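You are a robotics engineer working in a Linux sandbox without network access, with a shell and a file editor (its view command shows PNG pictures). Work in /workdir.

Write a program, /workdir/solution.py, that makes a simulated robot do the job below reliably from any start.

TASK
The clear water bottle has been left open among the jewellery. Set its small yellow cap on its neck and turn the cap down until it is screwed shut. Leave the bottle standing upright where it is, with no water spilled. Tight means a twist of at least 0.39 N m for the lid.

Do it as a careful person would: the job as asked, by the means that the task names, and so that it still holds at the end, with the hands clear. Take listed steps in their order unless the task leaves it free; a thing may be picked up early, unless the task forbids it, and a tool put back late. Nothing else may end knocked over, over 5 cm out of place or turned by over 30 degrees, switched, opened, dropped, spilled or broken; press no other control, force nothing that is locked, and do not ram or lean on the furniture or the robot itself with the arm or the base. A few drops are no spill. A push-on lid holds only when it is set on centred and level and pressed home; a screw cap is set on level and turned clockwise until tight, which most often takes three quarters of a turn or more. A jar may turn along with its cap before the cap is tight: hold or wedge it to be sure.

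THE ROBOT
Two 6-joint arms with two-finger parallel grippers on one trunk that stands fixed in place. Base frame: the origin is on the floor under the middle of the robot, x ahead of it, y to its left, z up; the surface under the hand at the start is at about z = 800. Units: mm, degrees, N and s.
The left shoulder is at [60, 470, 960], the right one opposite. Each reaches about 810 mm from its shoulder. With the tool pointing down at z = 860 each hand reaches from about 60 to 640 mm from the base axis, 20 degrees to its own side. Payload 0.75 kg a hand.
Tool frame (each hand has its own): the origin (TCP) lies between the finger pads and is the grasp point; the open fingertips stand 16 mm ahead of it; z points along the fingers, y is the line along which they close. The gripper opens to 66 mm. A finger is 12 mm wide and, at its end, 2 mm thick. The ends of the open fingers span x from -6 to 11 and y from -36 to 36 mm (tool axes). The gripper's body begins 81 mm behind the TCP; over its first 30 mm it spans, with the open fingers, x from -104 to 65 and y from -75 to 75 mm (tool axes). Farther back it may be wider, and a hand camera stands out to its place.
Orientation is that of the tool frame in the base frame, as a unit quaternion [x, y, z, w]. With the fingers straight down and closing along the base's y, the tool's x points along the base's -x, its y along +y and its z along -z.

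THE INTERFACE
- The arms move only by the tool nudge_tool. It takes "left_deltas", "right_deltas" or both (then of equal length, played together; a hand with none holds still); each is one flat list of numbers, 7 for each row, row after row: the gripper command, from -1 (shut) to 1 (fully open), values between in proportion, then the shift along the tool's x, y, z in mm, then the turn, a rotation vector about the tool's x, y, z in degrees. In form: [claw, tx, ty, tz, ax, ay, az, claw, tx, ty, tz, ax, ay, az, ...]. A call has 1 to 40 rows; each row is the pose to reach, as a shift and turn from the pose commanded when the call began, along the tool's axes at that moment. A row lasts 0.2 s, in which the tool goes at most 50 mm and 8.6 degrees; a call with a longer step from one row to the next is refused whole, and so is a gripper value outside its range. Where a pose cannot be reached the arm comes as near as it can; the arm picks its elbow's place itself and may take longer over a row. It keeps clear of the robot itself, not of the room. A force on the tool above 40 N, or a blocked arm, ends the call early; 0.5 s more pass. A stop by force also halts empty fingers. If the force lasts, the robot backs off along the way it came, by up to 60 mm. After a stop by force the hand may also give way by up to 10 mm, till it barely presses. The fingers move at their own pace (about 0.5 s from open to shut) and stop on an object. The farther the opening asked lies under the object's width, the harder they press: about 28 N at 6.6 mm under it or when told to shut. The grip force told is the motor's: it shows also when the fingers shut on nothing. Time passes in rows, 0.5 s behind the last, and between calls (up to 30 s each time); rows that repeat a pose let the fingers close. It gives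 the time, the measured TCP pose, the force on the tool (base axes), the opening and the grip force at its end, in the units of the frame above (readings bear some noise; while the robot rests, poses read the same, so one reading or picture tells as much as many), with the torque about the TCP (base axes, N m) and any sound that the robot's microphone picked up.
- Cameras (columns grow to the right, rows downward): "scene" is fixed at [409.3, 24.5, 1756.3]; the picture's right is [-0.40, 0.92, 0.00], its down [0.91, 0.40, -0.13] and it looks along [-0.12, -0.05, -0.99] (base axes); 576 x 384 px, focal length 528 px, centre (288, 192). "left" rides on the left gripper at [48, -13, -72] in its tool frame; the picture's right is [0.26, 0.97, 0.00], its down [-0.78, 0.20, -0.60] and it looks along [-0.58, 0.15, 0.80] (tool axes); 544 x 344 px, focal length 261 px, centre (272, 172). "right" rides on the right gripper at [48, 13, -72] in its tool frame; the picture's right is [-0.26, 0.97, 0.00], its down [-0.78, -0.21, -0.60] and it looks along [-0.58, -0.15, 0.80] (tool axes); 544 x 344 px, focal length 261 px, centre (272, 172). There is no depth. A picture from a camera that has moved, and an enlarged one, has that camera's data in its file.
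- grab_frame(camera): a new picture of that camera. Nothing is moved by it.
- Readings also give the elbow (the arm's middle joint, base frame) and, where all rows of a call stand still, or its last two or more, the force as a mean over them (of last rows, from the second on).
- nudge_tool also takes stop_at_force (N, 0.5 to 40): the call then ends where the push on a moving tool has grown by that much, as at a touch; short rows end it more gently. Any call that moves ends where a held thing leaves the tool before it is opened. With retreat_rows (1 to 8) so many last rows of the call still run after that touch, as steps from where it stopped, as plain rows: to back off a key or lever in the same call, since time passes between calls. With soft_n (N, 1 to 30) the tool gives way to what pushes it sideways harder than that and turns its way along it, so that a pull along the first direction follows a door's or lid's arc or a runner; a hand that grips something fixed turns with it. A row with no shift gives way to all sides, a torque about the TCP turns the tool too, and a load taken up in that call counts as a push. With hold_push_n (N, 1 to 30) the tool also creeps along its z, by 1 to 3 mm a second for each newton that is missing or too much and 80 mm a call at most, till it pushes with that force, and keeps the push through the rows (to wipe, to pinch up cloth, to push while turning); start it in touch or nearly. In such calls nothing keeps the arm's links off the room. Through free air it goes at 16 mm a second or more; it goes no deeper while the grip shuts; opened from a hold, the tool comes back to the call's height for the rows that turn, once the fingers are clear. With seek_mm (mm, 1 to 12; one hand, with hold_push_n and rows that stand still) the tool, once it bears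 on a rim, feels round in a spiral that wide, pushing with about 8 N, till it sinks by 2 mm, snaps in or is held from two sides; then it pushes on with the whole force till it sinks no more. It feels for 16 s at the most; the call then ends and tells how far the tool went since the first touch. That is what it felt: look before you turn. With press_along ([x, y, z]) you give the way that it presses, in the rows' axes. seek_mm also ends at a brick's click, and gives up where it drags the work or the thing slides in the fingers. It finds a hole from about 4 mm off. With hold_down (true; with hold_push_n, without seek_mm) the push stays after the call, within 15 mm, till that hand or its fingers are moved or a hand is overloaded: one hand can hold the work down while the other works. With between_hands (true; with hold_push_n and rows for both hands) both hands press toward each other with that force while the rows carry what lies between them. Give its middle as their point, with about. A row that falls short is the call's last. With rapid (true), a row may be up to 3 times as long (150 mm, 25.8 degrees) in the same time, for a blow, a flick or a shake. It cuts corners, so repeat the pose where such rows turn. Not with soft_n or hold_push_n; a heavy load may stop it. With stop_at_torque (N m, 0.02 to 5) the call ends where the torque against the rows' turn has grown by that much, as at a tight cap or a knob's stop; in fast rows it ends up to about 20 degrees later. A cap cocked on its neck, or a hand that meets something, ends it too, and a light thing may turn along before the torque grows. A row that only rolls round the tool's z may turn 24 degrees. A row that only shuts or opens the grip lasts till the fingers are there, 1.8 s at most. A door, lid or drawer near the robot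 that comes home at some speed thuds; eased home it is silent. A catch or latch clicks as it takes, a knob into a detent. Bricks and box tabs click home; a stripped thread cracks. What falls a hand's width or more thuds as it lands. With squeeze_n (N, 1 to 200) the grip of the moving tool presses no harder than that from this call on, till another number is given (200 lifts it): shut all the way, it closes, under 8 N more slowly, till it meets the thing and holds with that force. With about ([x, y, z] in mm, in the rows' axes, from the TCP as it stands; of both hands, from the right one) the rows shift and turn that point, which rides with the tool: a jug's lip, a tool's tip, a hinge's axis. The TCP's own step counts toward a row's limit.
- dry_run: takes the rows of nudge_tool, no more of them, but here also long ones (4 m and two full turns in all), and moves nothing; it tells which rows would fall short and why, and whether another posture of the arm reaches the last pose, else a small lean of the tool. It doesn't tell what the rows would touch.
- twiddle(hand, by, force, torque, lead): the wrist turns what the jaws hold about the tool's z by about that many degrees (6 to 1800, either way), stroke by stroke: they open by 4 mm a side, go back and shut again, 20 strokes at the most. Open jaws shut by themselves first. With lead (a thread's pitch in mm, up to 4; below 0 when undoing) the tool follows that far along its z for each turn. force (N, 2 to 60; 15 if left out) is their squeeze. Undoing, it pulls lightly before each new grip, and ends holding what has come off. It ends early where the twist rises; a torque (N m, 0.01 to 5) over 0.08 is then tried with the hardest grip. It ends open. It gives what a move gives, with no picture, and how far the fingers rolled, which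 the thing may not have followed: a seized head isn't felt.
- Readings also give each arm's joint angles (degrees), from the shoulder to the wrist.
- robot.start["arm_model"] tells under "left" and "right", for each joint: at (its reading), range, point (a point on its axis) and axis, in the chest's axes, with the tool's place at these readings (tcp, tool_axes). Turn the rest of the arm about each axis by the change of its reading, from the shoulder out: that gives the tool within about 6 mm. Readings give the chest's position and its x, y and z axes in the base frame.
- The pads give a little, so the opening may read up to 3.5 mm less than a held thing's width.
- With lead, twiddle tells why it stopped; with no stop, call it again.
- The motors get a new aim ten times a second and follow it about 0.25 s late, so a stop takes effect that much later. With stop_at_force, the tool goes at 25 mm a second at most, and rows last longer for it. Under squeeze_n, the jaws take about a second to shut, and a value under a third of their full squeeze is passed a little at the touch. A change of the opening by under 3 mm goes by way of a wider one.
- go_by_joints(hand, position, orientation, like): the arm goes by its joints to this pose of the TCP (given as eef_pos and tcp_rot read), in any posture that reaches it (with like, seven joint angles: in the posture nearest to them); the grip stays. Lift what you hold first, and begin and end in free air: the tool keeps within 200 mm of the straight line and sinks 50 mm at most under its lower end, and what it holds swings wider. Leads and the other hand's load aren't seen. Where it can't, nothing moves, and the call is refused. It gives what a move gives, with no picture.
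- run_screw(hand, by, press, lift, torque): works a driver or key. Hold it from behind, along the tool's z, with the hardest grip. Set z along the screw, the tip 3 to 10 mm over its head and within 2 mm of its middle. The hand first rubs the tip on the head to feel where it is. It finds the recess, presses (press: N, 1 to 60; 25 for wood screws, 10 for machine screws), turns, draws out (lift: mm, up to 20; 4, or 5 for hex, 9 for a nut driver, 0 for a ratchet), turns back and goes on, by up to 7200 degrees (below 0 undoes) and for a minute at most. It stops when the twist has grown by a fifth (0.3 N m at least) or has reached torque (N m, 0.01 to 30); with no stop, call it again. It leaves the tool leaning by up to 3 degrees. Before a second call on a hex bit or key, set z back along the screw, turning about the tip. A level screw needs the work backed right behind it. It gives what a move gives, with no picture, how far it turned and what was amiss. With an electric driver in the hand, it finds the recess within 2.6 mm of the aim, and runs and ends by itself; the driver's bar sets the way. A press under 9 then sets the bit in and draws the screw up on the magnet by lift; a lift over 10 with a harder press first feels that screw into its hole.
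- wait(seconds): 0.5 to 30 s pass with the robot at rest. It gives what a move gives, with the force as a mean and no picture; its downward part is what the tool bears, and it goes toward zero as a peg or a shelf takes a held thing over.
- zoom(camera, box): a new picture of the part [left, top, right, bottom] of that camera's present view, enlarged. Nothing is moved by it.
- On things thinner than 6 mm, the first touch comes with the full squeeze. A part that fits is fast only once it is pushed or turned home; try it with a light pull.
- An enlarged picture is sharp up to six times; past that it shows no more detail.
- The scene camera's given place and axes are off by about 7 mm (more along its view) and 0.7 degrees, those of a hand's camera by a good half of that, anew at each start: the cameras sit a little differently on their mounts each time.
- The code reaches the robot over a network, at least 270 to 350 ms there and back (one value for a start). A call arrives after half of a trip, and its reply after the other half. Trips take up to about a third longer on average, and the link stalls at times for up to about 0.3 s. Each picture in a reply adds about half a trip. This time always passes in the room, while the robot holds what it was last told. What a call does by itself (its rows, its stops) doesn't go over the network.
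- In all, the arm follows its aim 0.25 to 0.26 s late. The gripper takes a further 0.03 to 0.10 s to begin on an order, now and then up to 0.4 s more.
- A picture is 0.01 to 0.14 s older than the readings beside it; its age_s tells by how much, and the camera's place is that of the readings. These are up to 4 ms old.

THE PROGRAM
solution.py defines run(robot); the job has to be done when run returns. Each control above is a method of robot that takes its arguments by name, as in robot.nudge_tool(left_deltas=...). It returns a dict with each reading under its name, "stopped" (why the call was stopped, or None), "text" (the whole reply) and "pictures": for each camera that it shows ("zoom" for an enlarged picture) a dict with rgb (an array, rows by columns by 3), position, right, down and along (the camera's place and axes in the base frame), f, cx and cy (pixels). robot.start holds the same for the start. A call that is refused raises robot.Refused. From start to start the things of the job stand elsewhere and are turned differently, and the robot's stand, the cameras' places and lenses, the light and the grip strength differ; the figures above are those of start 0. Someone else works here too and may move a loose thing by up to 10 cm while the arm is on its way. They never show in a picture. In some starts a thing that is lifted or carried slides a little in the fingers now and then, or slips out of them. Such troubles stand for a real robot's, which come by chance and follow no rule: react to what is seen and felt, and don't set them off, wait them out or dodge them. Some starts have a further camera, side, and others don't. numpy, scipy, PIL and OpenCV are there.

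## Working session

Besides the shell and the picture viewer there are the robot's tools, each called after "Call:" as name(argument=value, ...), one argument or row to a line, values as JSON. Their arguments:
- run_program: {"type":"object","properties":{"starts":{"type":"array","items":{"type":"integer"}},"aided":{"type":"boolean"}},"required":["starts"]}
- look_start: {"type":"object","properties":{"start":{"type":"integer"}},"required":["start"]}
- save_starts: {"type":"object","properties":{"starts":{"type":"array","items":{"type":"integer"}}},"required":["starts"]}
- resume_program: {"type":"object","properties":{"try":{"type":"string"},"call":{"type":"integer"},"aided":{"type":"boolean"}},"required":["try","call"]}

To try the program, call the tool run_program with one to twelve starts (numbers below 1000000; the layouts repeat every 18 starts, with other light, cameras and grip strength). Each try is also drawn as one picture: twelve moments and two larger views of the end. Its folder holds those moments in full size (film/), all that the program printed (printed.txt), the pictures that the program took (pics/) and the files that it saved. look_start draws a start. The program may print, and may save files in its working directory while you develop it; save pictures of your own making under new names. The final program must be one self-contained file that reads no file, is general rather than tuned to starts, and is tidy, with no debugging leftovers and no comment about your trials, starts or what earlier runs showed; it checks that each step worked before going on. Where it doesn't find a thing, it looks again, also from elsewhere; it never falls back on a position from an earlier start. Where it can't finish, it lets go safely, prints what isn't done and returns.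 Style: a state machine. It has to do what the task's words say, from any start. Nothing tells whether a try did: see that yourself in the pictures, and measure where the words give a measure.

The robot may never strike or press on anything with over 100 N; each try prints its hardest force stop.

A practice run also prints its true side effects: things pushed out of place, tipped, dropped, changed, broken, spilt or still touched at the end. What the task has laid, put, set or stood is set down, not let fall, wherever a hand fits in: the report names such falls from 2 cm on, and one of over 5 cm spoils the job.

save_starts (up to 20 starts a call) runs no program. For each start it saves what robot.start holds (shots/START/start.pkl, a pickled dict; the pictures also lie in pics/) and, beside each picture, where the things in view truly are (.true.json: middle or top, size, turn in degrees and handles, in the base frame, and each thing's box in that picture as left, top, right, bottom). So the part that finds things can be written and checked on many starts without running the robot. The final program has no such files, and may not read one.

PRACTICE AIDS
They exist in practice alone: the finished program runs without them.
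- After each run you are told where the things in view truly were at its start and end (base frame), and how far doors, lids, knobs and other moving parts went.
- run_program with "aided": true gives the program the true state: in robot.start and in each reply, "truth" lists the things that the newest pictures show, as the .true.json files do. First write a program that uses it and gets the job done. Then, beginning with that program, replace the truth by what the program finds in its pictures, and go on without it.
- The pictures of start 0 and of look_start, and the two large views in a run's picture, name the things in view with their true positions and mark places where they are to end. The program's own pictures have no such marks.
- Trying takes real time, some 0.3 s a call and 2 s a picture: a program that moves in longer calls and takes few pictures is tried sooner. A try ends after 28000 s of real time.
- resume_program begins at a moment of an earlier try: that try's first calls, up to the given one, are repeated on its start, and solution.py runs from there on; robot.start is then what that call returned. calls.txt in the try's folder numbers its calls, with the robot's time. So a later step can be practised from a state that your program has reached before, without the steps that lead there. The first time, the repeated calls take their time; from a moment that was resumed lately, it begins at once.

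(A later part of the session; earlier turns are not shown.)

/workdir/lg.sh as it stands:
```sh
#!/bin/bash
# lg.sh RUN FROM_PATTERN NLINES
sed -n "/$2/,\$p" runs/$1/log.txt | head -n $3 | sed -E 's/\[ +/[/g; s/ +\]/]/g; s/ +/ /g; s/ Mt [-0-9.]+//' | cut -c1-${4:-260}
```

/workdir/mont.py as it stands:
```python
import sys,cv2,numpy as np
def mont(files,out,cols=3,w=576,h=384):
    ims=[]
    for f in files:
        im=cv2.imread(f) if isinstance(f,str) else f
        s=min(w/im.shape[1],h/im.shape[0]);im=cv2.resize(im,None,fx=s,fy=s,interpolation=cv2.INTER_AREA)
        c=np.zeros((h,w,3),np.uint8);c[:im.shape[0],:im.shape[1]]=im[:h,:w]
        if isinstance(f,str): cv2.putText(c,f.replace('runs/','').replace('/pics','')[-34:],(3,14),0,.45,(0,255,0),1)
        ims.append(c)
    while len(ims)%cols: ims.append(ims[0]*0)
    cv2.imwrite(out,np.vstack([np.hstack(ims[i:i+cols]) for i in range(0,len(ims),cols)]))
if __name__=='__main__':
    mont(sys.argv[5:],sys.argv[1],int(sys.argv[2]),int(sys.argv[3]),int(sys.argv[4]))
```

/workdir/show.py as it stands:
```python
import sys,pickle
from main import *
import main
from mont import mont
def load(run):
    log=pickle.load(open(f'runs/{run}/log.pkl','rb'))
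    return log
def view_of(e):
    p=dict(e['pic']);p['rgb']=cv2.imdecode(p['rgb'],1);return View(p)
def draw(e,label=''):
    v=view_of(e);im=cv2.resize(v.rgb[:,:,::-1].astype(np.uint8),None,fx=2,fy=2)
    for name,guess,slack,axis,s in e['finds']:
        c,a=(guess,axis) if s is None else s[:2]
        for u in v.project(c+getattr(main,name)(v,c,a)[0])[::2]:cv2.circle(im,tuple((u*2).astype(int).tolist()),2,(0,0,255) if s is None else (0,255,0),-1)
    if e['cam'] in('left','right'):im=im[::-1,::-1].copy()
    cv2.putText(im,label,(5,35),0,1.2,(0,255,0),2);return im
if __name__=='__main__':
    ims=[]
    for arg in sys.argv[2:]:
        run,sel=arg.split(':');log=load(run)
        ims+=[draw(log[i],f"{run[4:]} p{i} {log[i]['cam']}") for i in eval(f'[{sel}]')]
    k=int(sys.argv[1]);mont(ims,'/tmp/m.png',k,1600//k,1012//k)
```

```bash
cd /workdir && for s in 2 5 14; do echo == $s; ./lg.sh 013_start$s "STATE survey_neck" 44 200 | sed '/let_go/,$d' | sed -E 's/ q \[[^]]*\]//'; done; echo == 13; grep -B16 "STATE recover" runs/013_start13/log.txt | sed -E 's/\[ +/[/g; s/ +\]/]/g; s/ +/ /g; s/ Mt [-0-9.]+//'; ./lg.sh 013_start7 "STATE pick_cap" 42 200| sed -E 's/ w\[[^ ]* [^ ]* [^ ]*//'
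```

```text
== 2
STATE survey_neck 55.9 turned 0 twist 0.00 heads 73 -7 -91 drift [0. 0. 0.]
#38 58.5 l [522. 142.2 1059.9] e [-0.5 1.2 -8.8] h-91 F [-23 7 -8] Mz 0.21 -0.20 g 30.2 32.4 w[529 60 907]y-178t0 l[522 133 1034]y-116t5
 p16 left ring [523.2 139. 1040.8] d [-11.2 83.2 41.3] tilt [0.4 1.1] 0.42 0.59 tool [10.8 1.3 16.]
#40 60.8 l [515.9 162.3 1075.1] e [5.8 -2. -20.9] h-91 F [24 -10 5] Mz 0.22 -0.15 g 30.2 32.6 w[529 60 907]y-178t0 l[516 153 1049]y-117t5
 p17 left ring [515.8 160.6 1056.1] d [-7.5 21.6 15.3] tilt [1.8 1.1] 0.52 0.61 tool [11.7 0.2 15.1]
#42 65.1 l [487.9 151.5 1103.5] e [-1.4 1.4 -7.8] h-7 F [-12 13 -8] Mz -0.20 -0.10 g 30.2 31.7 w[528 60 907]y-178t0 l[492 141 1091]y-36t6
 p18 left ring [490. 152.8 1081.8] d [-25.8 -7.8 25.6] tilt [-2.5 -1.1] 0.49 0.61 tool [13.9 1. 16.9]
STATE seat_cap 65.1 turned 0 twist 0.00 heads 73 -7 -91 drift [25.8 7.8 -25.6]
 p19 left ring [490.2 152.7 1081.8] d [0.2 -0.1 0.1] tilt [-2.5 -1.] 0.64 0.63 tool [13.7 0.9 16.9]
 p19 left cap_ MISS [494.5 164.7 1092.6]
STATE survey_neck 65.1 turned 0 twist 0.00 heads 73 -7 -91 drift [25.8 7.8 -25.6]
#45 70.2 l [520.7 142.7 1060.] e [-1.8 1.7 -8.7] h-91 F [-23 8 -8] Mz 0.21 -0.07 g 30.2 32.4 w[528 60 907]y-178t0 l[521 134 1030]y-116t4
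 p20 left ring [522.8 133.6 1032.1] d [-11.6 77.9 32.6] tilt [1. -3.6] 0.40 0.47 tool [12.6 2.4 26.5]
#47 72.3 l [515.2 158.7 1065.6] e [5.5 -0.2 -21.7] h-91 F [23 -11 5] Mz 0.30 -0.06 g 30.2 32.2 w[528 60 907]y-178t0 l[515 150 1034]y-117t4
 p21 left ring [515.1 156.8 1040.] d [-7.7 23.2 7.9] tilt [1.9 0.5] 0.53 0.61 tool [16.1 0.6 20.]
#49 76.9 l [486.7 147.1 1087.1] e [-1.9 0.7 -8.1] h-7 F [-11 14 -8] Mz -0.24 -0.07 g 30.0 31.7 w[528 60 907]y-178t0 l[491 136 1071]y-37t6
 p22 left ring [489.8 148.3 1061.9] d [-25.3 -8.5 21.9] tilt [-3.2 -0.8] 0.51 0.61 tool [15.6 1. 20.1]
STATE seat_cap 76.9 turned 0 twist 0.00 heads 73 -7 -91 drift [25.3 8.5 -21.9]
 p23 left ring [489.9 148.2 1062.] d [0. -0.1 0.2] tilt [-3.3 -0.8] 0.63 0.62 tool [15.5 0.9 20.]
 p23 left cap_ MISS [493.4 160.3 1076.2]
STATE survey_neck 76.9 turned 0 twist 0.00 heads 73 -7 -91 drift [25.3 8.5 -21.9]
#52 81.0 l [507.5 141.9 1063.9] e [-15. 0.9 -4.8] h-53 F [18 -10 5] Mz -0.15 -0.10 g 0.0 24.2 w[528 60 907]y-178t0 l[537 175 815]y5t140 heard: thud stopped in row 10 (left hand)
STATE recover 81.0 turned 0 twist 0.00 heads 73 -7 -91 drift [25.3 8.5 -21.9]
== 5
STATE survey_neck 60.0 turned 0 twist 0.00 heads 61 -20 -63 drift [0. 0. 0.]
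#42 61.7 l [566.9 156.5 1060.7] e [-2.4 1.1 -8.5] h-62 F [-20 8 -7] Mz 0.21 0.15 g 30.2 32.1 w[623 86 907]y115t3 l[570 151 1044]y-91t4
 p17 left ring [569.7 153.6 1037.9] d [-48.2 69.2 38.4] tilt [-0.5 -2.3] 0.42 0.56 tool [12.9 1. 19.2]
#44 63.8 l [553.3 168.6 1070.4] e [4.6 -2.7 -23.3] h-63 F [20 -9 4] Mz 0.21 0.22 g 30.1 32.4 w[623 86 907]y115t3 l[556 164 1051]y-92t4
 p18 left ring [554.3 167.4 1045.4] d [-15.4 13.8 7.4] tilt [0.4 -0.] 0.54 0.56 tool [15.9 0.5 19.4]
#46 66.9 l [529.6 165. 1079.] e [2.8 -1. -22.1] h-20 F [-5 4 -10] Mz -0.14 0.12 g 30.0 31.6 w[623 86 907]y115t3 l[532 160 1062]y-50t4
 p19 left ring [532.8 166.1 1054.4] d [-21.6 -1.3 9.] tilt [-0.5 -1.3] 0.62 0.62 tool [14.8 1.6 19.9]
STATE seat_cap 66.9 turned 0 twist 0.00 heads 61 -20 -63 drift [21.6 1.3 -9.]
 p20 left ring [532.2 165.1 1054.5] d [-0.6 -1. 0.1] tilt [-0.3 -1.2] 0.62 0.60 tool [14.9 0.5 19.6]
 p20 left cap_ MISS [537.9 173.5 1067.3]
STATE survey_neck 66.9 turned 0 twist 0.00 heads 61 -20 -63 drift [21.6 1.3 -9.]
#49 71.2 l [567.9 156.1 1061.7] e [-1.4 0.7 -7.5] h-63 F [6 -2 3] Mz -0.07 -0.02 g 0.0 22.2 w[625 85 907]y116t0 l[577 153 809]y-92t1 heard: thud stopped in row 8 (left hand): th
STATE recover 71.2 turned 0 twist 0.00 heads 61 -20 -63 drift [21.6 1.3 -9.]
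== 14
STATE survey_neck 54.0 turned 0 twist 0.00 heads 56 -24 -81 drift [0. 0. 0.]
#34 55.9 l [495.2 284.4 1070.6] e [-1.8 2.2 0.8] h-81 F [-16 1 -6] Mz 0.24 0.01 g 30.2 33.1 w[514 180 907]y3t0 l[495 279 1049]y-112t4
 p13 left ring [496.9 278.8 1049.2] d [-11.8 79.8 49.7] tilt [-1. -0.1] 0.45 0.51 tool [11.2 0.8 19.2]
#36 58.0 l [495.4 303.4 1095.] e [0.9 0.7 -10.5] h-81 F [-5 -1 -8] Mz 0.25 0.00 g 30.2 33.2 w[514 180 907]y3t0 l[495 298 1073]y-112t3
 p14 left ring [494.7 300.7 1076.] d [-2.2 21.9 26.9] tilt [0.9 1.5] 0.50 0.61 tool [11.7 -0.6 15.1]
#38 61.6 l [477.6 313.1 1125.7] e [4.2 1.4 -6.7] h-24 F [15 -4 8] Mz -0.09 0.00 g 30.2 32.9 w[514 179 907]y3t0 l[482 311 1106]y-55t5
 p15 left ring [479.8 311.1 1105.9] d [-15. 10.4 29.9] tilt [0.3 0.4] 0.54 0.62 tool [11.7 -0.7 16.2]
STATE seat_cap 61.6 turned 0 twist 0.00 heads 56 -24 -81 drift [15. -10.4 -29.9]
 p16 left ring [479.7 311. 1105.8] d [-0. -0.2 -0.2] tilt [0.1 0.4] 0.62 0.61 tool [11.8 -0.9 16.3]
 p16 left cap_ [481.7 310.4 1108.9] d [1.2 0.1 -4.4] tilt [1. 0.7] 0.90 0.91 tool [8.2 -0.6 15.5]
 OVER 2.0 3.1 ang 0.9
STATE turn_cap 61.6 turned 0 twist 0.00 heads 56 -24 -81 drift [15. -10.4 -29.9]
#41 64.6 l [479.3 313.9 1117.2] e [-3.2 2.2 2.7] h-36 F [-8 0 -2] Mz 0.13 0.07 g 30.2 33.2 w[514 179 907]y3t0 l[483 311 1097]y-66t5
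#42 65.9 l [483.3 312.5 1109.6] e [-3. 2.2 0.1] h-46 F [-14 1 -8] Mz 0.22 -0.02 g 30.2 32.7 w[515 179 907]y3t0 l[486 309 1088]y-77t5
#43 67.2 l [486.5 310.9 1103.9] e [-3.5 2. -0.] h-57 F [-14 0 -8] Mz 0.23 0.01 g 30.2 32.5 w[515 179 907]y3t0 l[488 306 1082]y-88t4
#44 68.6 l [491.3 309.4 1098.8] e [-2.5 2.1 0.6] h-68 F [-15 0 -7] Mz 0.25 -0.03 g 30.2 32.8 w[515 179 907]y3t0 l[492 305 1077]y-99t4
#45 69.9 l [495.4 307. 1093.6] e [-2.1 1.5 1.2] h-79 F [-16 -1 -8] Mz 0.24 0.00 g 30.2 32.6 w[515 179 907]y3t0 l[495 302 1071]y-110t4
#46 71.0 l [496.2 306.3 1092.3] e [-2. 1.1 1.] h-81 F [-17 -1 -8] Mz 0.32 -0.04 g 30.2 32.7 w[515 179 907]y3t0 l[496 301 1070]y-112t4
#47 72.1 l [495.8 306.7 1095.4] e [-2.4 1.5 0.1] h-82 F [-15 -1 -8] Mz 0.27 -0.02 g 30.2 32.6 w[515 179 907]y3t0 l[496 302 1073]y-112t4
#48 73.6 l [496.5 307.1 1098.1] e [-1.7 1.9 2.8] h-82 F [0 -1 3] Mz -0.15 0.02 g 59.3 0.2 w[515 179 907]y3t1 l[420 318 806]y-94t180 heard: thud
#49 75.2 l [494.1 308.5 1119.3] e [-0.3 3.2 -6.5] h-82 F [-11 -2 -8] Mz 0.26 -0.01 g 59.3 0.1 w[515 179 907]y3t1 l[420 318 806]y-94t180
STATE regrip 75.2 turned 57 twist 0.12 heads 56 -24 -81 drift [15. -10.4 -29.9]
 p17 left ring MISS [494. 303.3 1068.6]
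#51 78.7 l [479.4 315.2 1139.4] e [3.4 0. -6.5] h-24 F [14 -4 8] Mz -0.05 -0.02 g 59.3 0.1 w[515 179 907]y3t1 l[420 318 806]y-94t180
 p18 left ring MISS [478.7 313.9 1099.1]
STATE recover 78.7 turned 57 twist 0.12 heads 56 -24 -81 drift [15. -10.4 -29.9]
== 13
#102 148.6 l [573.5 109.6 1024.3] e [4.3 -1.2 -18.3] h-13 F [18 -15 1] Mz -0.20 0.01 g 59.2 0.1 q [42 29 68 -32 45 44] w[577 112 907]y53t0 l[577 112 1011]y96t0
 p33 left ring [576.6 108.8 1001.5] d [1.9 -0.3 -7.7] tilt [0.5 -1.3] 0.79 0.84 tool [14.7 -0.5 17.8]
 p33 left cap_ [577.3 108.7 1012.4] d [0.8 0.1 -1.1] tilt [-1.8 -0.6] 0.97 0.97 tool [6.2 -0.2 10.9]
#104 150.8 l [572.4 109.2 1024.7] e [3.2 -1.6 -17.9] h-13 F [18 -15 0] Mz -0.20 -0.11 g 30.3 33.3 q [42 29 68 -32 45 44] w[577 112 907]y53t0 l[577 112 1011]y96t0
STATE turn_cap 150.8 turned 216 twist 0.19 heads 68 -12 -84 drift [-0.7 0.2 -3.2]
#105 152.1 l [573.1 110.1 1024.2] e [1.6 -1.7 -7.8] h-23 F [15 -14 6] Mz 0.21 0.14 g 30.3 33.1 q [39 27 72 -21 37 26] w[577 112 906]y53t0 l[577 112 1010]y85t0
#106 153.4 l [573.4 110.9 1023.5] e [1.6 -1.8 -8.3] h-35 F [17 -13 5] Mz 0.12 -0.01 g 30.3 33.8 q [36 26 74 -3 34 2] w[577 112 906]y53t0 l[577 112 1010]y73t0
#107 154.7 l [572.2 114. 1022.9] e [-0.2 0.3 -8.7] h-45 F [-8 4 -1] Mz 0.52 -0.34 g 30.3 32.9 q [32 25 74 16 35 -23] w[576 113 907]y53t1 l[576 114 1010]y63t1
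#108 156.0 l [573.4 114.3 1022.4] e [-1.5 2.1 5.3] h-49 F [-18 9 0] Mz 0.66 -0.44 g 30.3 32.9 q [31 26 72 21 38 -30] w[576 112 907]y53t1 l[577 113 1010]y59t1
#109 157.1 l [574.4 114.1 1022.1] e [-0.7 1.6 5.1] h-53 F [-19 8 -1] Mz 0.78 -0.49 g 30.6 32.6 q [30 27 71 26 40 -37] w[576 112 907]y53t1 l[577 113 1010]y56t1
#110 158.2 l [575. 114. 1021.7] e [-0.3 1.3 4.8] h-57 F [-20 8 0] Mz 0.93 -0.58 g 30.6 33.2 q [28 28 69 30 43 -43] w[576 112 907]y53t1 l[577 113 1010]y53t1
#111 159.3 l [574.5 114.4 1021.8] e [-0.8 1.7 -2.9] h-57 F [-19 9 -2] Mz 0.76 -0.62 g 30.6 33.3 q [28 29 68 29 44 -43] w[576 112 907]y53t1 l[577 113 1010]y53t1
#112 161.2 l [574.2 114.1 1021.8] e [-1.1 1.4 -2.9] h-57 F [-1 0 0] Mz 0.11 -0.31 g 59.5 0.0 q [28 29 68 29 44 -43] w[576 112 907]y53t1 l[577 113 1010]y54t1
#113 162.7 l [574.8 113.3 1045.9] e [1.1 -1.8 -13.9] h-57 F [-10 4 -8] Mz 0.15 -0.25 g 59.5 0.0 q [28 29 63 27 49 -40] w[576 112 907]y53t1 l[577 113 1010]y54t1
STATE inspect 162.7 turned 261 twist 0.64 heads 68 -12 -84 drift [-0.7 0.2 -3.2]
 p34 left ring MISS [577.6 109.7 999.4]
STATE recover 162.7 turned 261 twist 0.64 heads 68 -12 -84 drift [-0.7 0.2 -3.2]
STATE pick_cap 5.9 turned 0 twist 0.00 heads -74 98 7 drift [0. 0. 0.]
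#9 11.7 r [351.4 -68. 1086.6] e [-2.7 -4.8 1.6] h54 F [-3 -7 1] Mz -0.03 0.02 g 66.0 0.0 q [54 0 96 0 39 0] l[370 -30 806]y-90t0
#10 14.4 r [353.4 -60.6 885.6] e [-0.7 2.6 7.8] h54 F [1 2 6] Mz -0.04 0.03 g 66.0 0.0 q [54 16 117 3 2 -3] l[370 -30 806]y-90t0
 p6 right cap_ [371.4 -27.9 806.] d [-8.8 -0.7 -0.5] tilt [3.3 0.7] 0.57 0.57 tool [30.8 4.2 82.3]
#12 17.9 r [369.1 -28.6 840.3] e [-1.3 -0.7 4.3] h54 F [-7 -7 5] Mz -0.12 -0.01 g 66.0 0.1 q [55 27 108 37 2 -35] l[370 -30 806]y-90t0
 p7 right cap_ [370.7 -28.1 808.] d [-0.6 -0.2 2.] tilt [1.5 -1.4] 0.84 0.98 tool [21. -2.2 24.5]
#14 19.8 r [369.6 -28.4 833.8] e [3.2 5.6 21.6] h54 F [0 -3 5] Mz 0.28 0.05 g 66.0 0.0 q [55 28 108 49 2 -47] l[370 -30 806]y-90t0 right hand out of reach, approached as far as th
 p8 right cap_ [371. -26.9 808.8] d [0.3 1.2 0.9] tilt [1.2 -1.8] 0.83 1.00 tool [15.5 -1.2 19.7]
#16 21.5 r [369.4 -28.5 832.] e [3.6 8.4 32.2] h54 F [-1 -5 5] Mz 0.26 -0.01 g 66.0 0.1 q [55 29 108 51 1 -50] l[370 -30 806]y-90t0 right hand out of reach, approached as far as t
 p9 right cap_ [371. -27.1 808.5] d [-0. -0.2 -0.3] tilt [1.3 -1.7] 0.83 0.99 tool [14.4 -1.4 18.6]
#18 23.2 r [369.1 -28.8 830.5] e [3.8 11.7 42.1] h54 F [-1 -4 4] Mz 0.33 0.01 g 66.0 0.1 q [55 29 108 55 1 -53] l[370 -30 806]y-90t0 right hand out of reach, approached as far as 
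 p10 right cap_ [371.1 -26.9 808.7] d [0.1 0.2 0.2] tilt [1.3 -1.7] 0.80 0.98 tool [12.8 -1.3 17.8]
#20 24.9 r [369. -28.8 830.2] e [3.7 15.4 52.] h54 F [-1 -4 6] Mz 0.28 0.05 g 66.0 0.0 q [55 29 108 55 1 -53] l[370 -30 806]y-90t0 right hand out of reach, approached as far as th
 p11 right cap_ [371.1 -26.9 808.7] d [-0. -0. 0.] tilt [1.4 -1.8] 0.82 0.98 tool [12.6 -1.4 17.6]
#22 26.7 r [369.2 -28.6 829.9] e [3.9 19.7 61.8] h54 F [-1 -4 5] Mz 0.26 0.04 g 66.0 0.0 q [55 29 108 57 1 -55] l[370 -30 806]y-90t0 right hand out of reach, approached as far as 
 p12 right cap_ [371.1 -26.8 808.8] d [0.1 0.1 0.1] tilt [1.4 -1.7] 0.81 0.97 tool [12.4 -1.3 17.3]
#24 28.4 r [369. -28.8 829.1] e [3.8 24.3 71.3] h54 F [-4 -5 5] Mz 0.08 0.03 g 66.0 0.1 q [55 29 108 60 1 -58] l[370 -30 806]y-90t0 right hand out of reach, approached as far as t
 p13 right cap_ [371.3 -27. 808.9] d [0.1 -0.2 0.2] tilt [1.3 -1.6] 0.81 0.98 tool [11.6 -1.5 16.6]
#26 30.3 r [369.1 -28.8 829.] e [3.9 24.3 71.2] h54 F [-4 -4 4] Mz 0.07 -0.01 g 66.0 0.1 q [55 29 108 60 1 -58] l[370 -30 806]y-90t0
#27 31.4 r [369.2 -28.8 828.9] e [4. 24.3 -256.1] h54 F [-1 0 0] Mz -0.12 0.01 g 66.0 0.2 q [55 29 108 65 1 -63] l[370 -30 806]y-90t0 right hand out of reach, approached as far as
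#28 32.6 r [368. -29.7 827.5] e [67.7 200. -312.5] h54 F [2 4 -4] Mz -0.32 0.03 g 66.0 0.1 q [54 29 108 64 2 -62] l[370 -30 806]y-90t0 right hand out of reach, approached as far a
STATE locate 32.6 turned 0 twist 0.00 heads -74 98 7 drift [0. 0. 0.]
 p15 scene ring [478.4 -9.4 1023.9] d [-0.2 0.4 14.4] tilt [-2.4 -1.9] 0.87 0.98
 p17 scene cap_ [378.7 -28.4 784.7] d [-1.5 -2.2 -22.1] tilt [-8.6 -9.2] 0.65 0.56
STATE pick_cap 32.6 turned 0 twist 0.00 heads -74 98 7 drift [0. 0. 0.]
#33 37.5 r [370.9 -21.5 833.] e [17.3 42.2 -252.] h55 F [-6 -8 8] Mz 0.32 -0.02 g 66.0 0.0 q [55 29 106 64 2 -63] l[370 -30 806]y-90t0 right hand out of reach, approached as far a
#34 38.5 r [371.1 -21.2 830.9] e [17.5 42.5 -46.9] h54 F [-5 -7 8] Mz 0.35 0.00 g 66.0 0.1 q [55 30 106 66 1 -64] l[370 -30 806]y-90t0 right hand out of reach, approached as far a
 p18 right cap_ [371.2 -26.4 808.7] d [-8.4 1.2 2.2] tilt [0.8 -2.2] 0.79 0.97 tool [18.2 -3.9 13.1]
#36 40.9 r [370.9 -21.2 829.] e [28.1 52.4 -17.3] h54 F [-6 -8 7] Mz 0.32 0.03 g 66.0 0.1 q [55 30 106 70 1 -69] l[370 -30 806]y-90t0 right hand out of reach, approached as far as
 p19 right cap_ [371.1 -26.3 808.9] d [-0.1 0.1 0.2] tilt [1.2 -1.9] 0.82 0.99 tool [16.6 -3.8 11.8]
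#38 42.7 r [371.1 -20.8 829.1] e [30.7 62.8 -9.1] h55 F [-1 -5 5] Mz 0.32 0.04 g 66.0 0.1 q [55 30 106 72 1 -71] l[370 -30 806]y-90t0 right hand out of reach, approached as far as
 p20 right cap_ [371.3 -26.2 808.8] d [0.1 0.1 -0.1] tilt [1.1 -2.1] 0.83 0.99 tool [17. -3.9 11.7]
#40 44.4 r [371.1 -20.7 829.1] e [33.3 74. -0.] h55 F [-3 -4 4] Mz 0.12 0.03 g 66.0 0.1 q [55 30 106 74 1 -72] l[370 -30 806]y-90t0 right hand out of reach, approached as far as t
 p21 right cap_ [371.1 -26.4 808.9] d [-0.2 -0.2 0.1] tilt [1.1 -1.9] 0.83 0.98 tool [17.2 -4. 11.3]
#42 46.2 r [371.5 -20.3 829.3] e [36.7 86.2 9.4] h55 F [-3 -3 4] Mz 0.15 -0.01 g 66.0 0.1 q [55 30 106 74 1 -73] l[370 -30 806]y-90t0 right hand out of reach, approached as far as
 p22 right cap_ [371.2 -26.4 808.9] d [0.1 -0. -0.1] tilt [1. -2.1] 0.83 0.99 tool [17.7 -4. 11.2]
#44 48.7 r [370.6 -31.2 822.5] e [39.2 88. 12.7] h56 F [2 10 2] Mz -0.10 0.00 g 66.0 0.1 q [54 30 110 163 7 -163] l[370 -30 806]y-90t0
 p23 right cap_ [375.5 -26.2 811.7] d [4.4 0.2 2.8] tilt [0.5 -2.4] 0.75 0.94 tool [3. -1.5 12.4]
#46 50.9 r [370.9 -33.5 822.5] e [39.5 85.7 12.7] h54 F [6 6 3] Mz 0.14 0.02 g 30.4 32.9 q [54 30 111 172 7 -171] l[370 -30 807]y-90t0
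STATE lift_cap 50.9 turned 0 twist 0.00 heads -74 98 7 drift [0. 0. 0.]
#47 53.2 r [350.6 -61.5 865.3] e [42.6 90.2 -4.5] h54 F [8 9 -9] Mz 0.02 0.01 g 30.4 32.7 q [54 19 118 158 1 -157] l[351 -59 850]y-91t2 right hand out of reach, approached as far 
#48 54.3 r [350.4 -62.5 867.2] e [42.4 89.2 -217.8] h54 F [6 6 -7] Mz -0.01 0.05 g 30.4 33.5 q [54 19 118 155 1 -154] l[351 -60 852]y-91t2 right hand out of reach, approached as f
```

```bash
cd /workdir && ls runs | tail -14 && for s in 2 5; do echo == $s; sed -n '/STATE pick_cap/,/STATE survey/p' runs/013_start$s/log.txt | sed -E 's/\[ +/[/g; s/ +\]/]/g; s/ +/ /g; s/ Mz [-0-9. ]+Mt [-0-9.]+//' | cut -c1-200; done; grep -h "out of reach" runs/013_start7/log.txt | head -1 | cut -c200-700
```

```text
012_start14
012_start4
013_start0
013_start1
013_start11
013_start12
013_start13
013_start14
013_start2
013_start28
013_start5
013_start6
013_start7
013_start9
== 2
STATE pick_cap 6.8 turned 0 twist 0.00 heads 73 -7 -91 drift [0. 0. 0.]
#9 13.2 l [355. -91. 1068.7] e [1. 4.3 -16.3] h-62 F [-11 21 -8] g 66.0 0.1 q [63 29 56 -1 52 1] w[528 60 906]y-178t0 l[370 -130 806]y-90t0
#10 15.9 l [356. -92.5 870.2] e [2. 2.8 -7.6] h-63 F [2 -5 5] g 66.0 0.1 q [62 38 80 -2 18 1] w[528 60 906]y-178t0 l[370 -130 806]y-90t0
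 p6 left cap_ [380.6 -121. 804.6] d [6. 13.8 -1.9] tilt [2.7 2.7] 0.89 1.00 tool [19.2 7.5 72.7]
#12 19.1 l [379.6 -110.6 819.9] e [-1.5 7. -12.8] h-63 F [-13 17 7] g 66.0 0.1 q [60 48 72 14 15 -14] w[528 60 906]y-178t0 l[370 -130 806]y-90t0
 p7 left cap_ [381.3 -122.1 807.4] d [0.7 -1. 2.8] tilt [3.7 1.7] 0.86 0.86 tool [1.1 -3.2 16.7]
#14 21.0 l [382.5 -117.8 819.3] e [2.9 6.6 -3.6] h-62 F [-10 15 10] g 66.0 0.1 q [60 50 70 18 15 -16] w[528 60 906]y-178t0 l[370 -130 806]y-90t0
 p8 left cap_ [380.8 -122.5 807.6] d [-0.5 -0.4 0.2] tilt [3.7 1.7] 0.86 0.86 tool [6.3 -2.9 10.7]
#16 23.0 l [383. -118.2 819.6] e [4. 7.6 -18.2] h-62 F [-6 11 1] g 66.0 0.0 q [60 50 70 15 15 -14] w[528 60 906]y-178t0 l[370 -130 806]y-90t0
 p9 left cap_ [380.9 -121.9 807.5] d [0.1 0.5 -0.1] tilt [3.6 1.6] 0.87 0.87 tool [7.2 -2.9 10.2]
#18 24.9 l [382. -117.7 819.4] e [8.8 3.5 -11.1] h-62 F [8 -12 2] g 65.8 0.0 q [60 50 70 16 16 -15] w[528 60 906]y-178t0 l[370 -130 806]y-90t0
 p10 left cap_ [380.8 -122.3 807.7] d [-0.1 -0.4 0.2] tilt [3.6 1.7] 0.86 0.89 tool [6. -2.4 10.9]
#20 26.6 l [381. -117.1 819.4] e [10.4 4.3 -10.7] h-63 F [11 -15 0] g 65.8 0.1 q [60 50 70 17 16 -15] w[528 60 906]y-178t0 l[370 -130 806]y-90t0
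 p11 left cap_ [380.7 -122.1 807.6] d [-0. 0.2 -0.1] tilt [3.7 1.8] 0.87 0.91 tool [5.4 -1.7 11.5]
#22 28.3 l [380.7 -116.8 819.4] e [10.1 4.6 -5.2] h-62 F [6 -5 5] g 65.8 0.1 q [60 50 70 15 16 -13] w[528 60 906]y-178t0 l[370 -130 806]y-90t0
 p12 left cap_ [381.1 -122.1 807.4] d [0.3 0. -0.2] tilt [3.7 1.6] 0.86 0.84 tool [5.1 -1.4 12.]
#24 30.4 l [367.3 -123.4 819.5] e [-3.3 -2. -5.1] h-63 F [-7 3 5] g 30.2 33.0 q [62 50 70 14 16 -13] w[528 60 906]y-178t0 l[359 -135 807]y-91t0
STATE lift_cap 30.4 turned 0 twist 0.00 heads 73 -7 -91 drift [0. 0. 0.]
#25 32.7 l [353.2 -79.7 852.] e [0.4 5.9 -32.6] h-63 F [10 -17 -7] g 30.2 31.9 q [61 39 83 14 17 -13] w[528 60 906]y-178t0 l[346 -91 835]y-92t1
#26 35.4 l [354.9 -87.5 1046.] e [2.1 -1.9 -39.] h-63 F [-1 3 -9] g 30.2 32.9 q [61 30 59 5 50 -3] w[528 60 906]y-178t0 l[353 -100 1029]y-90t2
#27 38.3 l [463.9 134.9 1065.3] e [1.5 -4.1 -19.7] h-49 F [15 -12 6] g 30.2 32.7 q [37 7 90 12 42 -19] w[528 60 906]y-178t0 l[465 125 1049]y-76t5
STATE hold_bottle 38.3 turned 0 twist 0.00 heads 73 -7 -91 drift [0. 0. 0.]
#28 40.2 r [381.1 -118.9 1107.] e [-0.5 -5.3 2.] h48 F [-11 -13 -10] g 66.0 0.0 q [47 10 70 0 79 0] w[528 60 906]y-178t0 l[465 127 1048]y-76t5
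#29 43.5 r [411.2 -84.8 1027.2] e [2.8 -0.9 7.2] h47 F [2 1 6] g 66.0 0.0 q [48 11 126 1 -47 -1] w[528 60 906]y-178t0 l[465 127 1048]y-76t5
#30 45.4 r [504. -35.7 1001.] e [-2.5 -0.7 1.5] h73 F [-13 -6 4] g 66.0 0.0 q [32 33 93 -55 -52 42] w[528 60 906]y-178t0 l[465 127 1048]y-76t5
 p13 right ring [511.8 62.6 1000.3] d [-22.6 6.8 0.8] tilt [-3.4 -0.4] 0.87 0.76 tool [0.5 22. 96.1]
#32 48.7 r [499.9 23.6 991.8] e [-1.6 -2.2 1.3] h73 F [-13 -12 4] g 66.0 0.1 q [38 39 84 -52 -46 40] w[528 60 906]y-178t0 l[465 127 1048]y-76t5
 p14 right ring [512.6 63.5 1001.4] d [0.8 1. 1.1] tilt [-5. -2.1] 0.72 0.74 tool [-9.7 -0.8 41.9]
#34 51.4 r [512.8 64.4 991.2] e [0.1 -0.9 0.8] h73 F [-16 -14 3] g 66.0 0.1 q [41 45 72 -54 -41 43] w[528 60 906]y-178t0 l[465 128 1049]y-76t5
 p15 right ring [512.1 61.5 997.2] d [-0.5 -2.1 -4.3] tilt [-5.9 0.5] 0.58 0.71 tool [-5.9 -0.5 -3.1]
#36 53.9 r [515.1 61.9 963.3] e [-0.5 2.8 7.2] h73 F [2 3 5] g 66.0 0.0 q [41 48 72 -52 -43 38] w[528 60 906]y-178t0 l[465 128 1049]y-76t5
#37 55.9 r [515.2 61.6 963.2] e [-0.4 2.5 7.1] h73 F [2 4 5] g 45.5 33.0 q [41 49 72 -51 -44 38] w[529 60 907]y-178t0 l[465 128 1049]y-76t5
STATE survey_neck 55.9 turned 0 twist 0.00 heads 73 -7 -91 drift [0. 0. 0.]
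== 5
STATE pick_cap 6.6 turned 0 twist 0.00 heads 61 -20 -63 drift [0. 0. 0.]
#9 12.6 l [347.8 -40.8 1072.3] e [0.1 5.1 -12.7] h-61 F [-8 16 -6] g 66.0 0.1 q [61 18 74 -1 45 1] w[618 89 906]y115t0 l[370 -80 806]y-90t0
#10 15.2 l [348.8 -44.4 872.7] e [1.1 1.5 -5.1] h-61 F [3 -4 5] g 66.0 0.0 q [61 31 94 -3 11 2] w[618 89 906]y115t0 l[370 -80 806]y-90t0
 p6 left cap_ [374.2 -73.5 798.3] d [4.8 11.3 -8.2] tilt [2.5 1.7] 0.88 0.97 tool [24.9 6.9 79.8]
#12 18.5 l [372.7 -63.8 815.9] e [-2. 6.6 -10.7] h-61 F [-6 7 6] g 66.0 0.1 q [58 42 86 24 9 -24] w[618 89 906]y115t0 l[370 -80 806]y-90t0
 p7 left cap_ [373.2 -76.5 801.4] d [-1. -3.1 3.1] tilt [3.3 0.7] 0.86 0.89 tool [2. -5.1 18.5]
#14 20.4 l [375.7 -70.1 813.5] e [3.4 7.6 -1.7] h-61 F [-11 19 18] g 65.8 0.0 q [59 43 85 26 8 -25] w[618 89 906]y115t0 l[370 -80 806]y-90t0
 p8 left cap_ [372.9 -76.7 801.4] d [-0.3 -0.2 -0.1] tilt [3.6 0.5] 0.86 0.85 tool [5.7 -5.1 11.9]
#16 22.0 l [376.1 -70.9 813.4] e [8.7 7.6 0.6] h-60 F [-9 16 11] g 65.8 0.0 q [59 43 85 23 8 -22] w[618 89 906]y115t0 l[370 -80 806]y-90t0
 p9 left cap_ [373.4 -76.4 801.3] d [0.6 0.3 -0.1] tilt [3.4 0.4] 0.85 0.88 tool [6.2 -4.4 11.2]
#18 23.8 l [376. -71.1 813.5] e [12.6 8.6 1.6] h-60 F [-6 15 13] g 65.0 0.0 q [59 43 84 21 9 -20] w[618 89 906]y115t0 l[370 -80 806]y-90t0
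 p10 left cap_ [373.3 -75.8 801.5] d [-0.1 0.6 0.1] tilt [3.3 0.4] 0.85 0.89 tool [6.6 -4.1 10.7]
#20 25.8 l [374.8 -71.1 813.1] e [16.4 8. -10.2] h-60 F [14 -10 1] g 65.3 0.1 q [59 43 84 22 9 -21] w[618 89 906]y115t0 l[370 -80 806]y-90t0
 p11 left cap_ [372.9 -75.7 801.4] d [-0.4 0. -0.1] tilt [3.4 0.3] 0.87 0.88 tool [6.1 -3.3 10.7]
#22 27.5 l [371.8 -71.2 813.1] e [16.8 8.5 -9.9] h-61 F [13 -7 -1] g 65.3 0.1 q [59 43 84 22 9 -20] w[618 89 906]y115t0 l[370 -80 806]y-90t0
 p12 left cap_ [373. -75.5 801.] d [0.1 0.2 -0.4] tilt [3.3 0.3] 0.86 0.82 tool [5.3 -0.4 11.8]
#24 30.1 l [361.8 -75.5 813.4] e [6.8 4.2 -9.6] h-63 F [7 -8 1] g 30.4 33.0 q [60 43 85 24 10 -24] w[618 89 906]y115t0 l[361 -84 807]y-91t1
STATE lift_cap 30.1 turned 0 twist 0.00 heads 61 -20 -63 drift [0. 0. 0.]
#25 32.3 l [338.6 -39.4 855.4] e [2.1 4.8 -27.6] h-63 F [8 -14 -8] g 30.4 33.2 q [60 32 95 20 12 -20] w[618 89 906]y115t0 l[338 -48 848]y-92t2
#26 35.0 l [338.9 -46.1 1051.6] e [2.4 -1.9 -33.4] h-62 F [1 0 -8] g 30.4 33.2 q [60 20 74 6 46 -3] w[618 89 906]y115t0 l[338 -54 1040]y-92t1
#27 38.2 l [531.2 156.1 1075.3] e [-3.9 -0.7 -9.7] h-41 F [-15 8 -7] g 30.2 33.3 q [31 14 79 9 44 -14] w[618 89 906]y115t0 l[535 151 1061]y-70t4
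STATE hold_bottle 38.2 turned 0 twist 0.00 heads 61 -20 -63 drift [0. 0. 0.]
#28 40.1 r [398.4 -134.6 1109.2] e [-2. -2.7 4.2] h45 F [-10 -12 -11] g 66.0 0.0 q [45 10 70 0 80 0] w[618 89 906]y115t0 l[535 151 1062]y-70t4
#29 43.3 r [429.7 -103.8 1026.4] e [1. -0.1 6.4] h45 F [1 3 6] g 66.0 0.0 q [45 11 126 0 -47 0] w[618 89 906]y115t0 l[536 151 1063]y-70t4
#30 45.9 r [569.1 2.4 1000.8] e [-2.6 0.9 1.3] h61 F [-16 -12 2] g 66.0 0.1 q [36 42 77 -45 -37 39] w[618 89 906]y115t0 l[536 151 1063]y-70t4
 p13 right ring [595.7 105.5 990.6] d [-22.3 21.1 -8.9] tilt [-3.2 2.5] 0.88 0.74 tool [10.4 26.5 103.1]
#32 49.3 r [577.2 70.1 981.2] e [0.2 -1.8 0.9] h61 F [-17 -17 4] g 66.0 0.0 q [41 54 58 -45 -28 39] w[618 89 906]y115t0 l[536 151 1063]y-70t4
 p14 right ring [598. 106.3 995.3] d [2.3 0.8 4.7] tilt [-6.3 -0.] 0.67 0.72 tool [-14.3 -1. 41.7]
#34 51.8 r [599.4 106.6 982.8] e [1.6 -1.2 -1.3] h61 F [-9 -14 8] g 66.0 0.1 q [42 68 29 -72 -20 67] w[618 89 906]y115t0 l[536 151 1063]y-70t4
 p15 right ring [602. 106.6 997.7] d [4. 0.3 2.4] tilt [-9.8 -0.6] 0.57 0.70 tool [-14.7 -3.3 1.1]
#36 53.5 r [602.9 106.7 985.7] e [-2.2 2.1 -1.] h61 F [-9 -11 11] g 66.0 0.1 q [42 69 26 -76 -19 69] w[618 89 906]y115t0 l[536 151 1063]y-70t4
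 p16 right ring [600.8 106.8 997.2] d [-1.2 0.2 -0.5] tilt [-20.7 3.] 0.58 0.45 tool [-11.6 0.6 -1.]
#38 56.0 r [606.9 103.1 971.8] e [-3.6 2.2 10.2] h61 F [2 1 1] g 66.0 0.0 q [42 71 26 -73 -20 58] w[618 89 906]y115t0 l[537 151 1063]y-70t4 right hand out of reach, approached as far as the arm can: r
#39 57.2 r [607.2 101.5 961.2] e [-6.4 2.1 8.2] h61 F [4 6 -1] g 66.0 0.1 q [42 71 27 -69 -20 52] w[618 89 907]y115t0 l[537 151 1063]y-70t4
#40 58.5 r [607. 101.9 959.4] e [-7.8 2.7 4.2] h61 F [-9 -10 8] g 66.0 0.1 q [42 71 27 -69 -20 52] w[619 88 907]y115t0 l[537 151 1063]y-70t4
#41 60.0 r [605.7 102.7 960.3] e [-9.1 3.5 5.1] h61 F [-1 1 2] g 44.3 32.0 q [42 71 27 -68 -21 52] w[623 86 907]y115t3 l[537 151 1063]y-70t4
STATE survey_neck 60.0 turned 0 twist 0.00 heads 61 -20 -63 drift [0. 0. 0.]
oached as far as the arm can: row 2 (row 2: the arm can't take that pose from this posture; short by 7.0 mm and 0.0 degrees)
```

```bash
cd /workdir && python show.py 3 013_start2:16,17,20 013_start5:17,19 013_start14:13 013_start9:18 013_start12:16 013_start13:34
```

```text
(no output)
```

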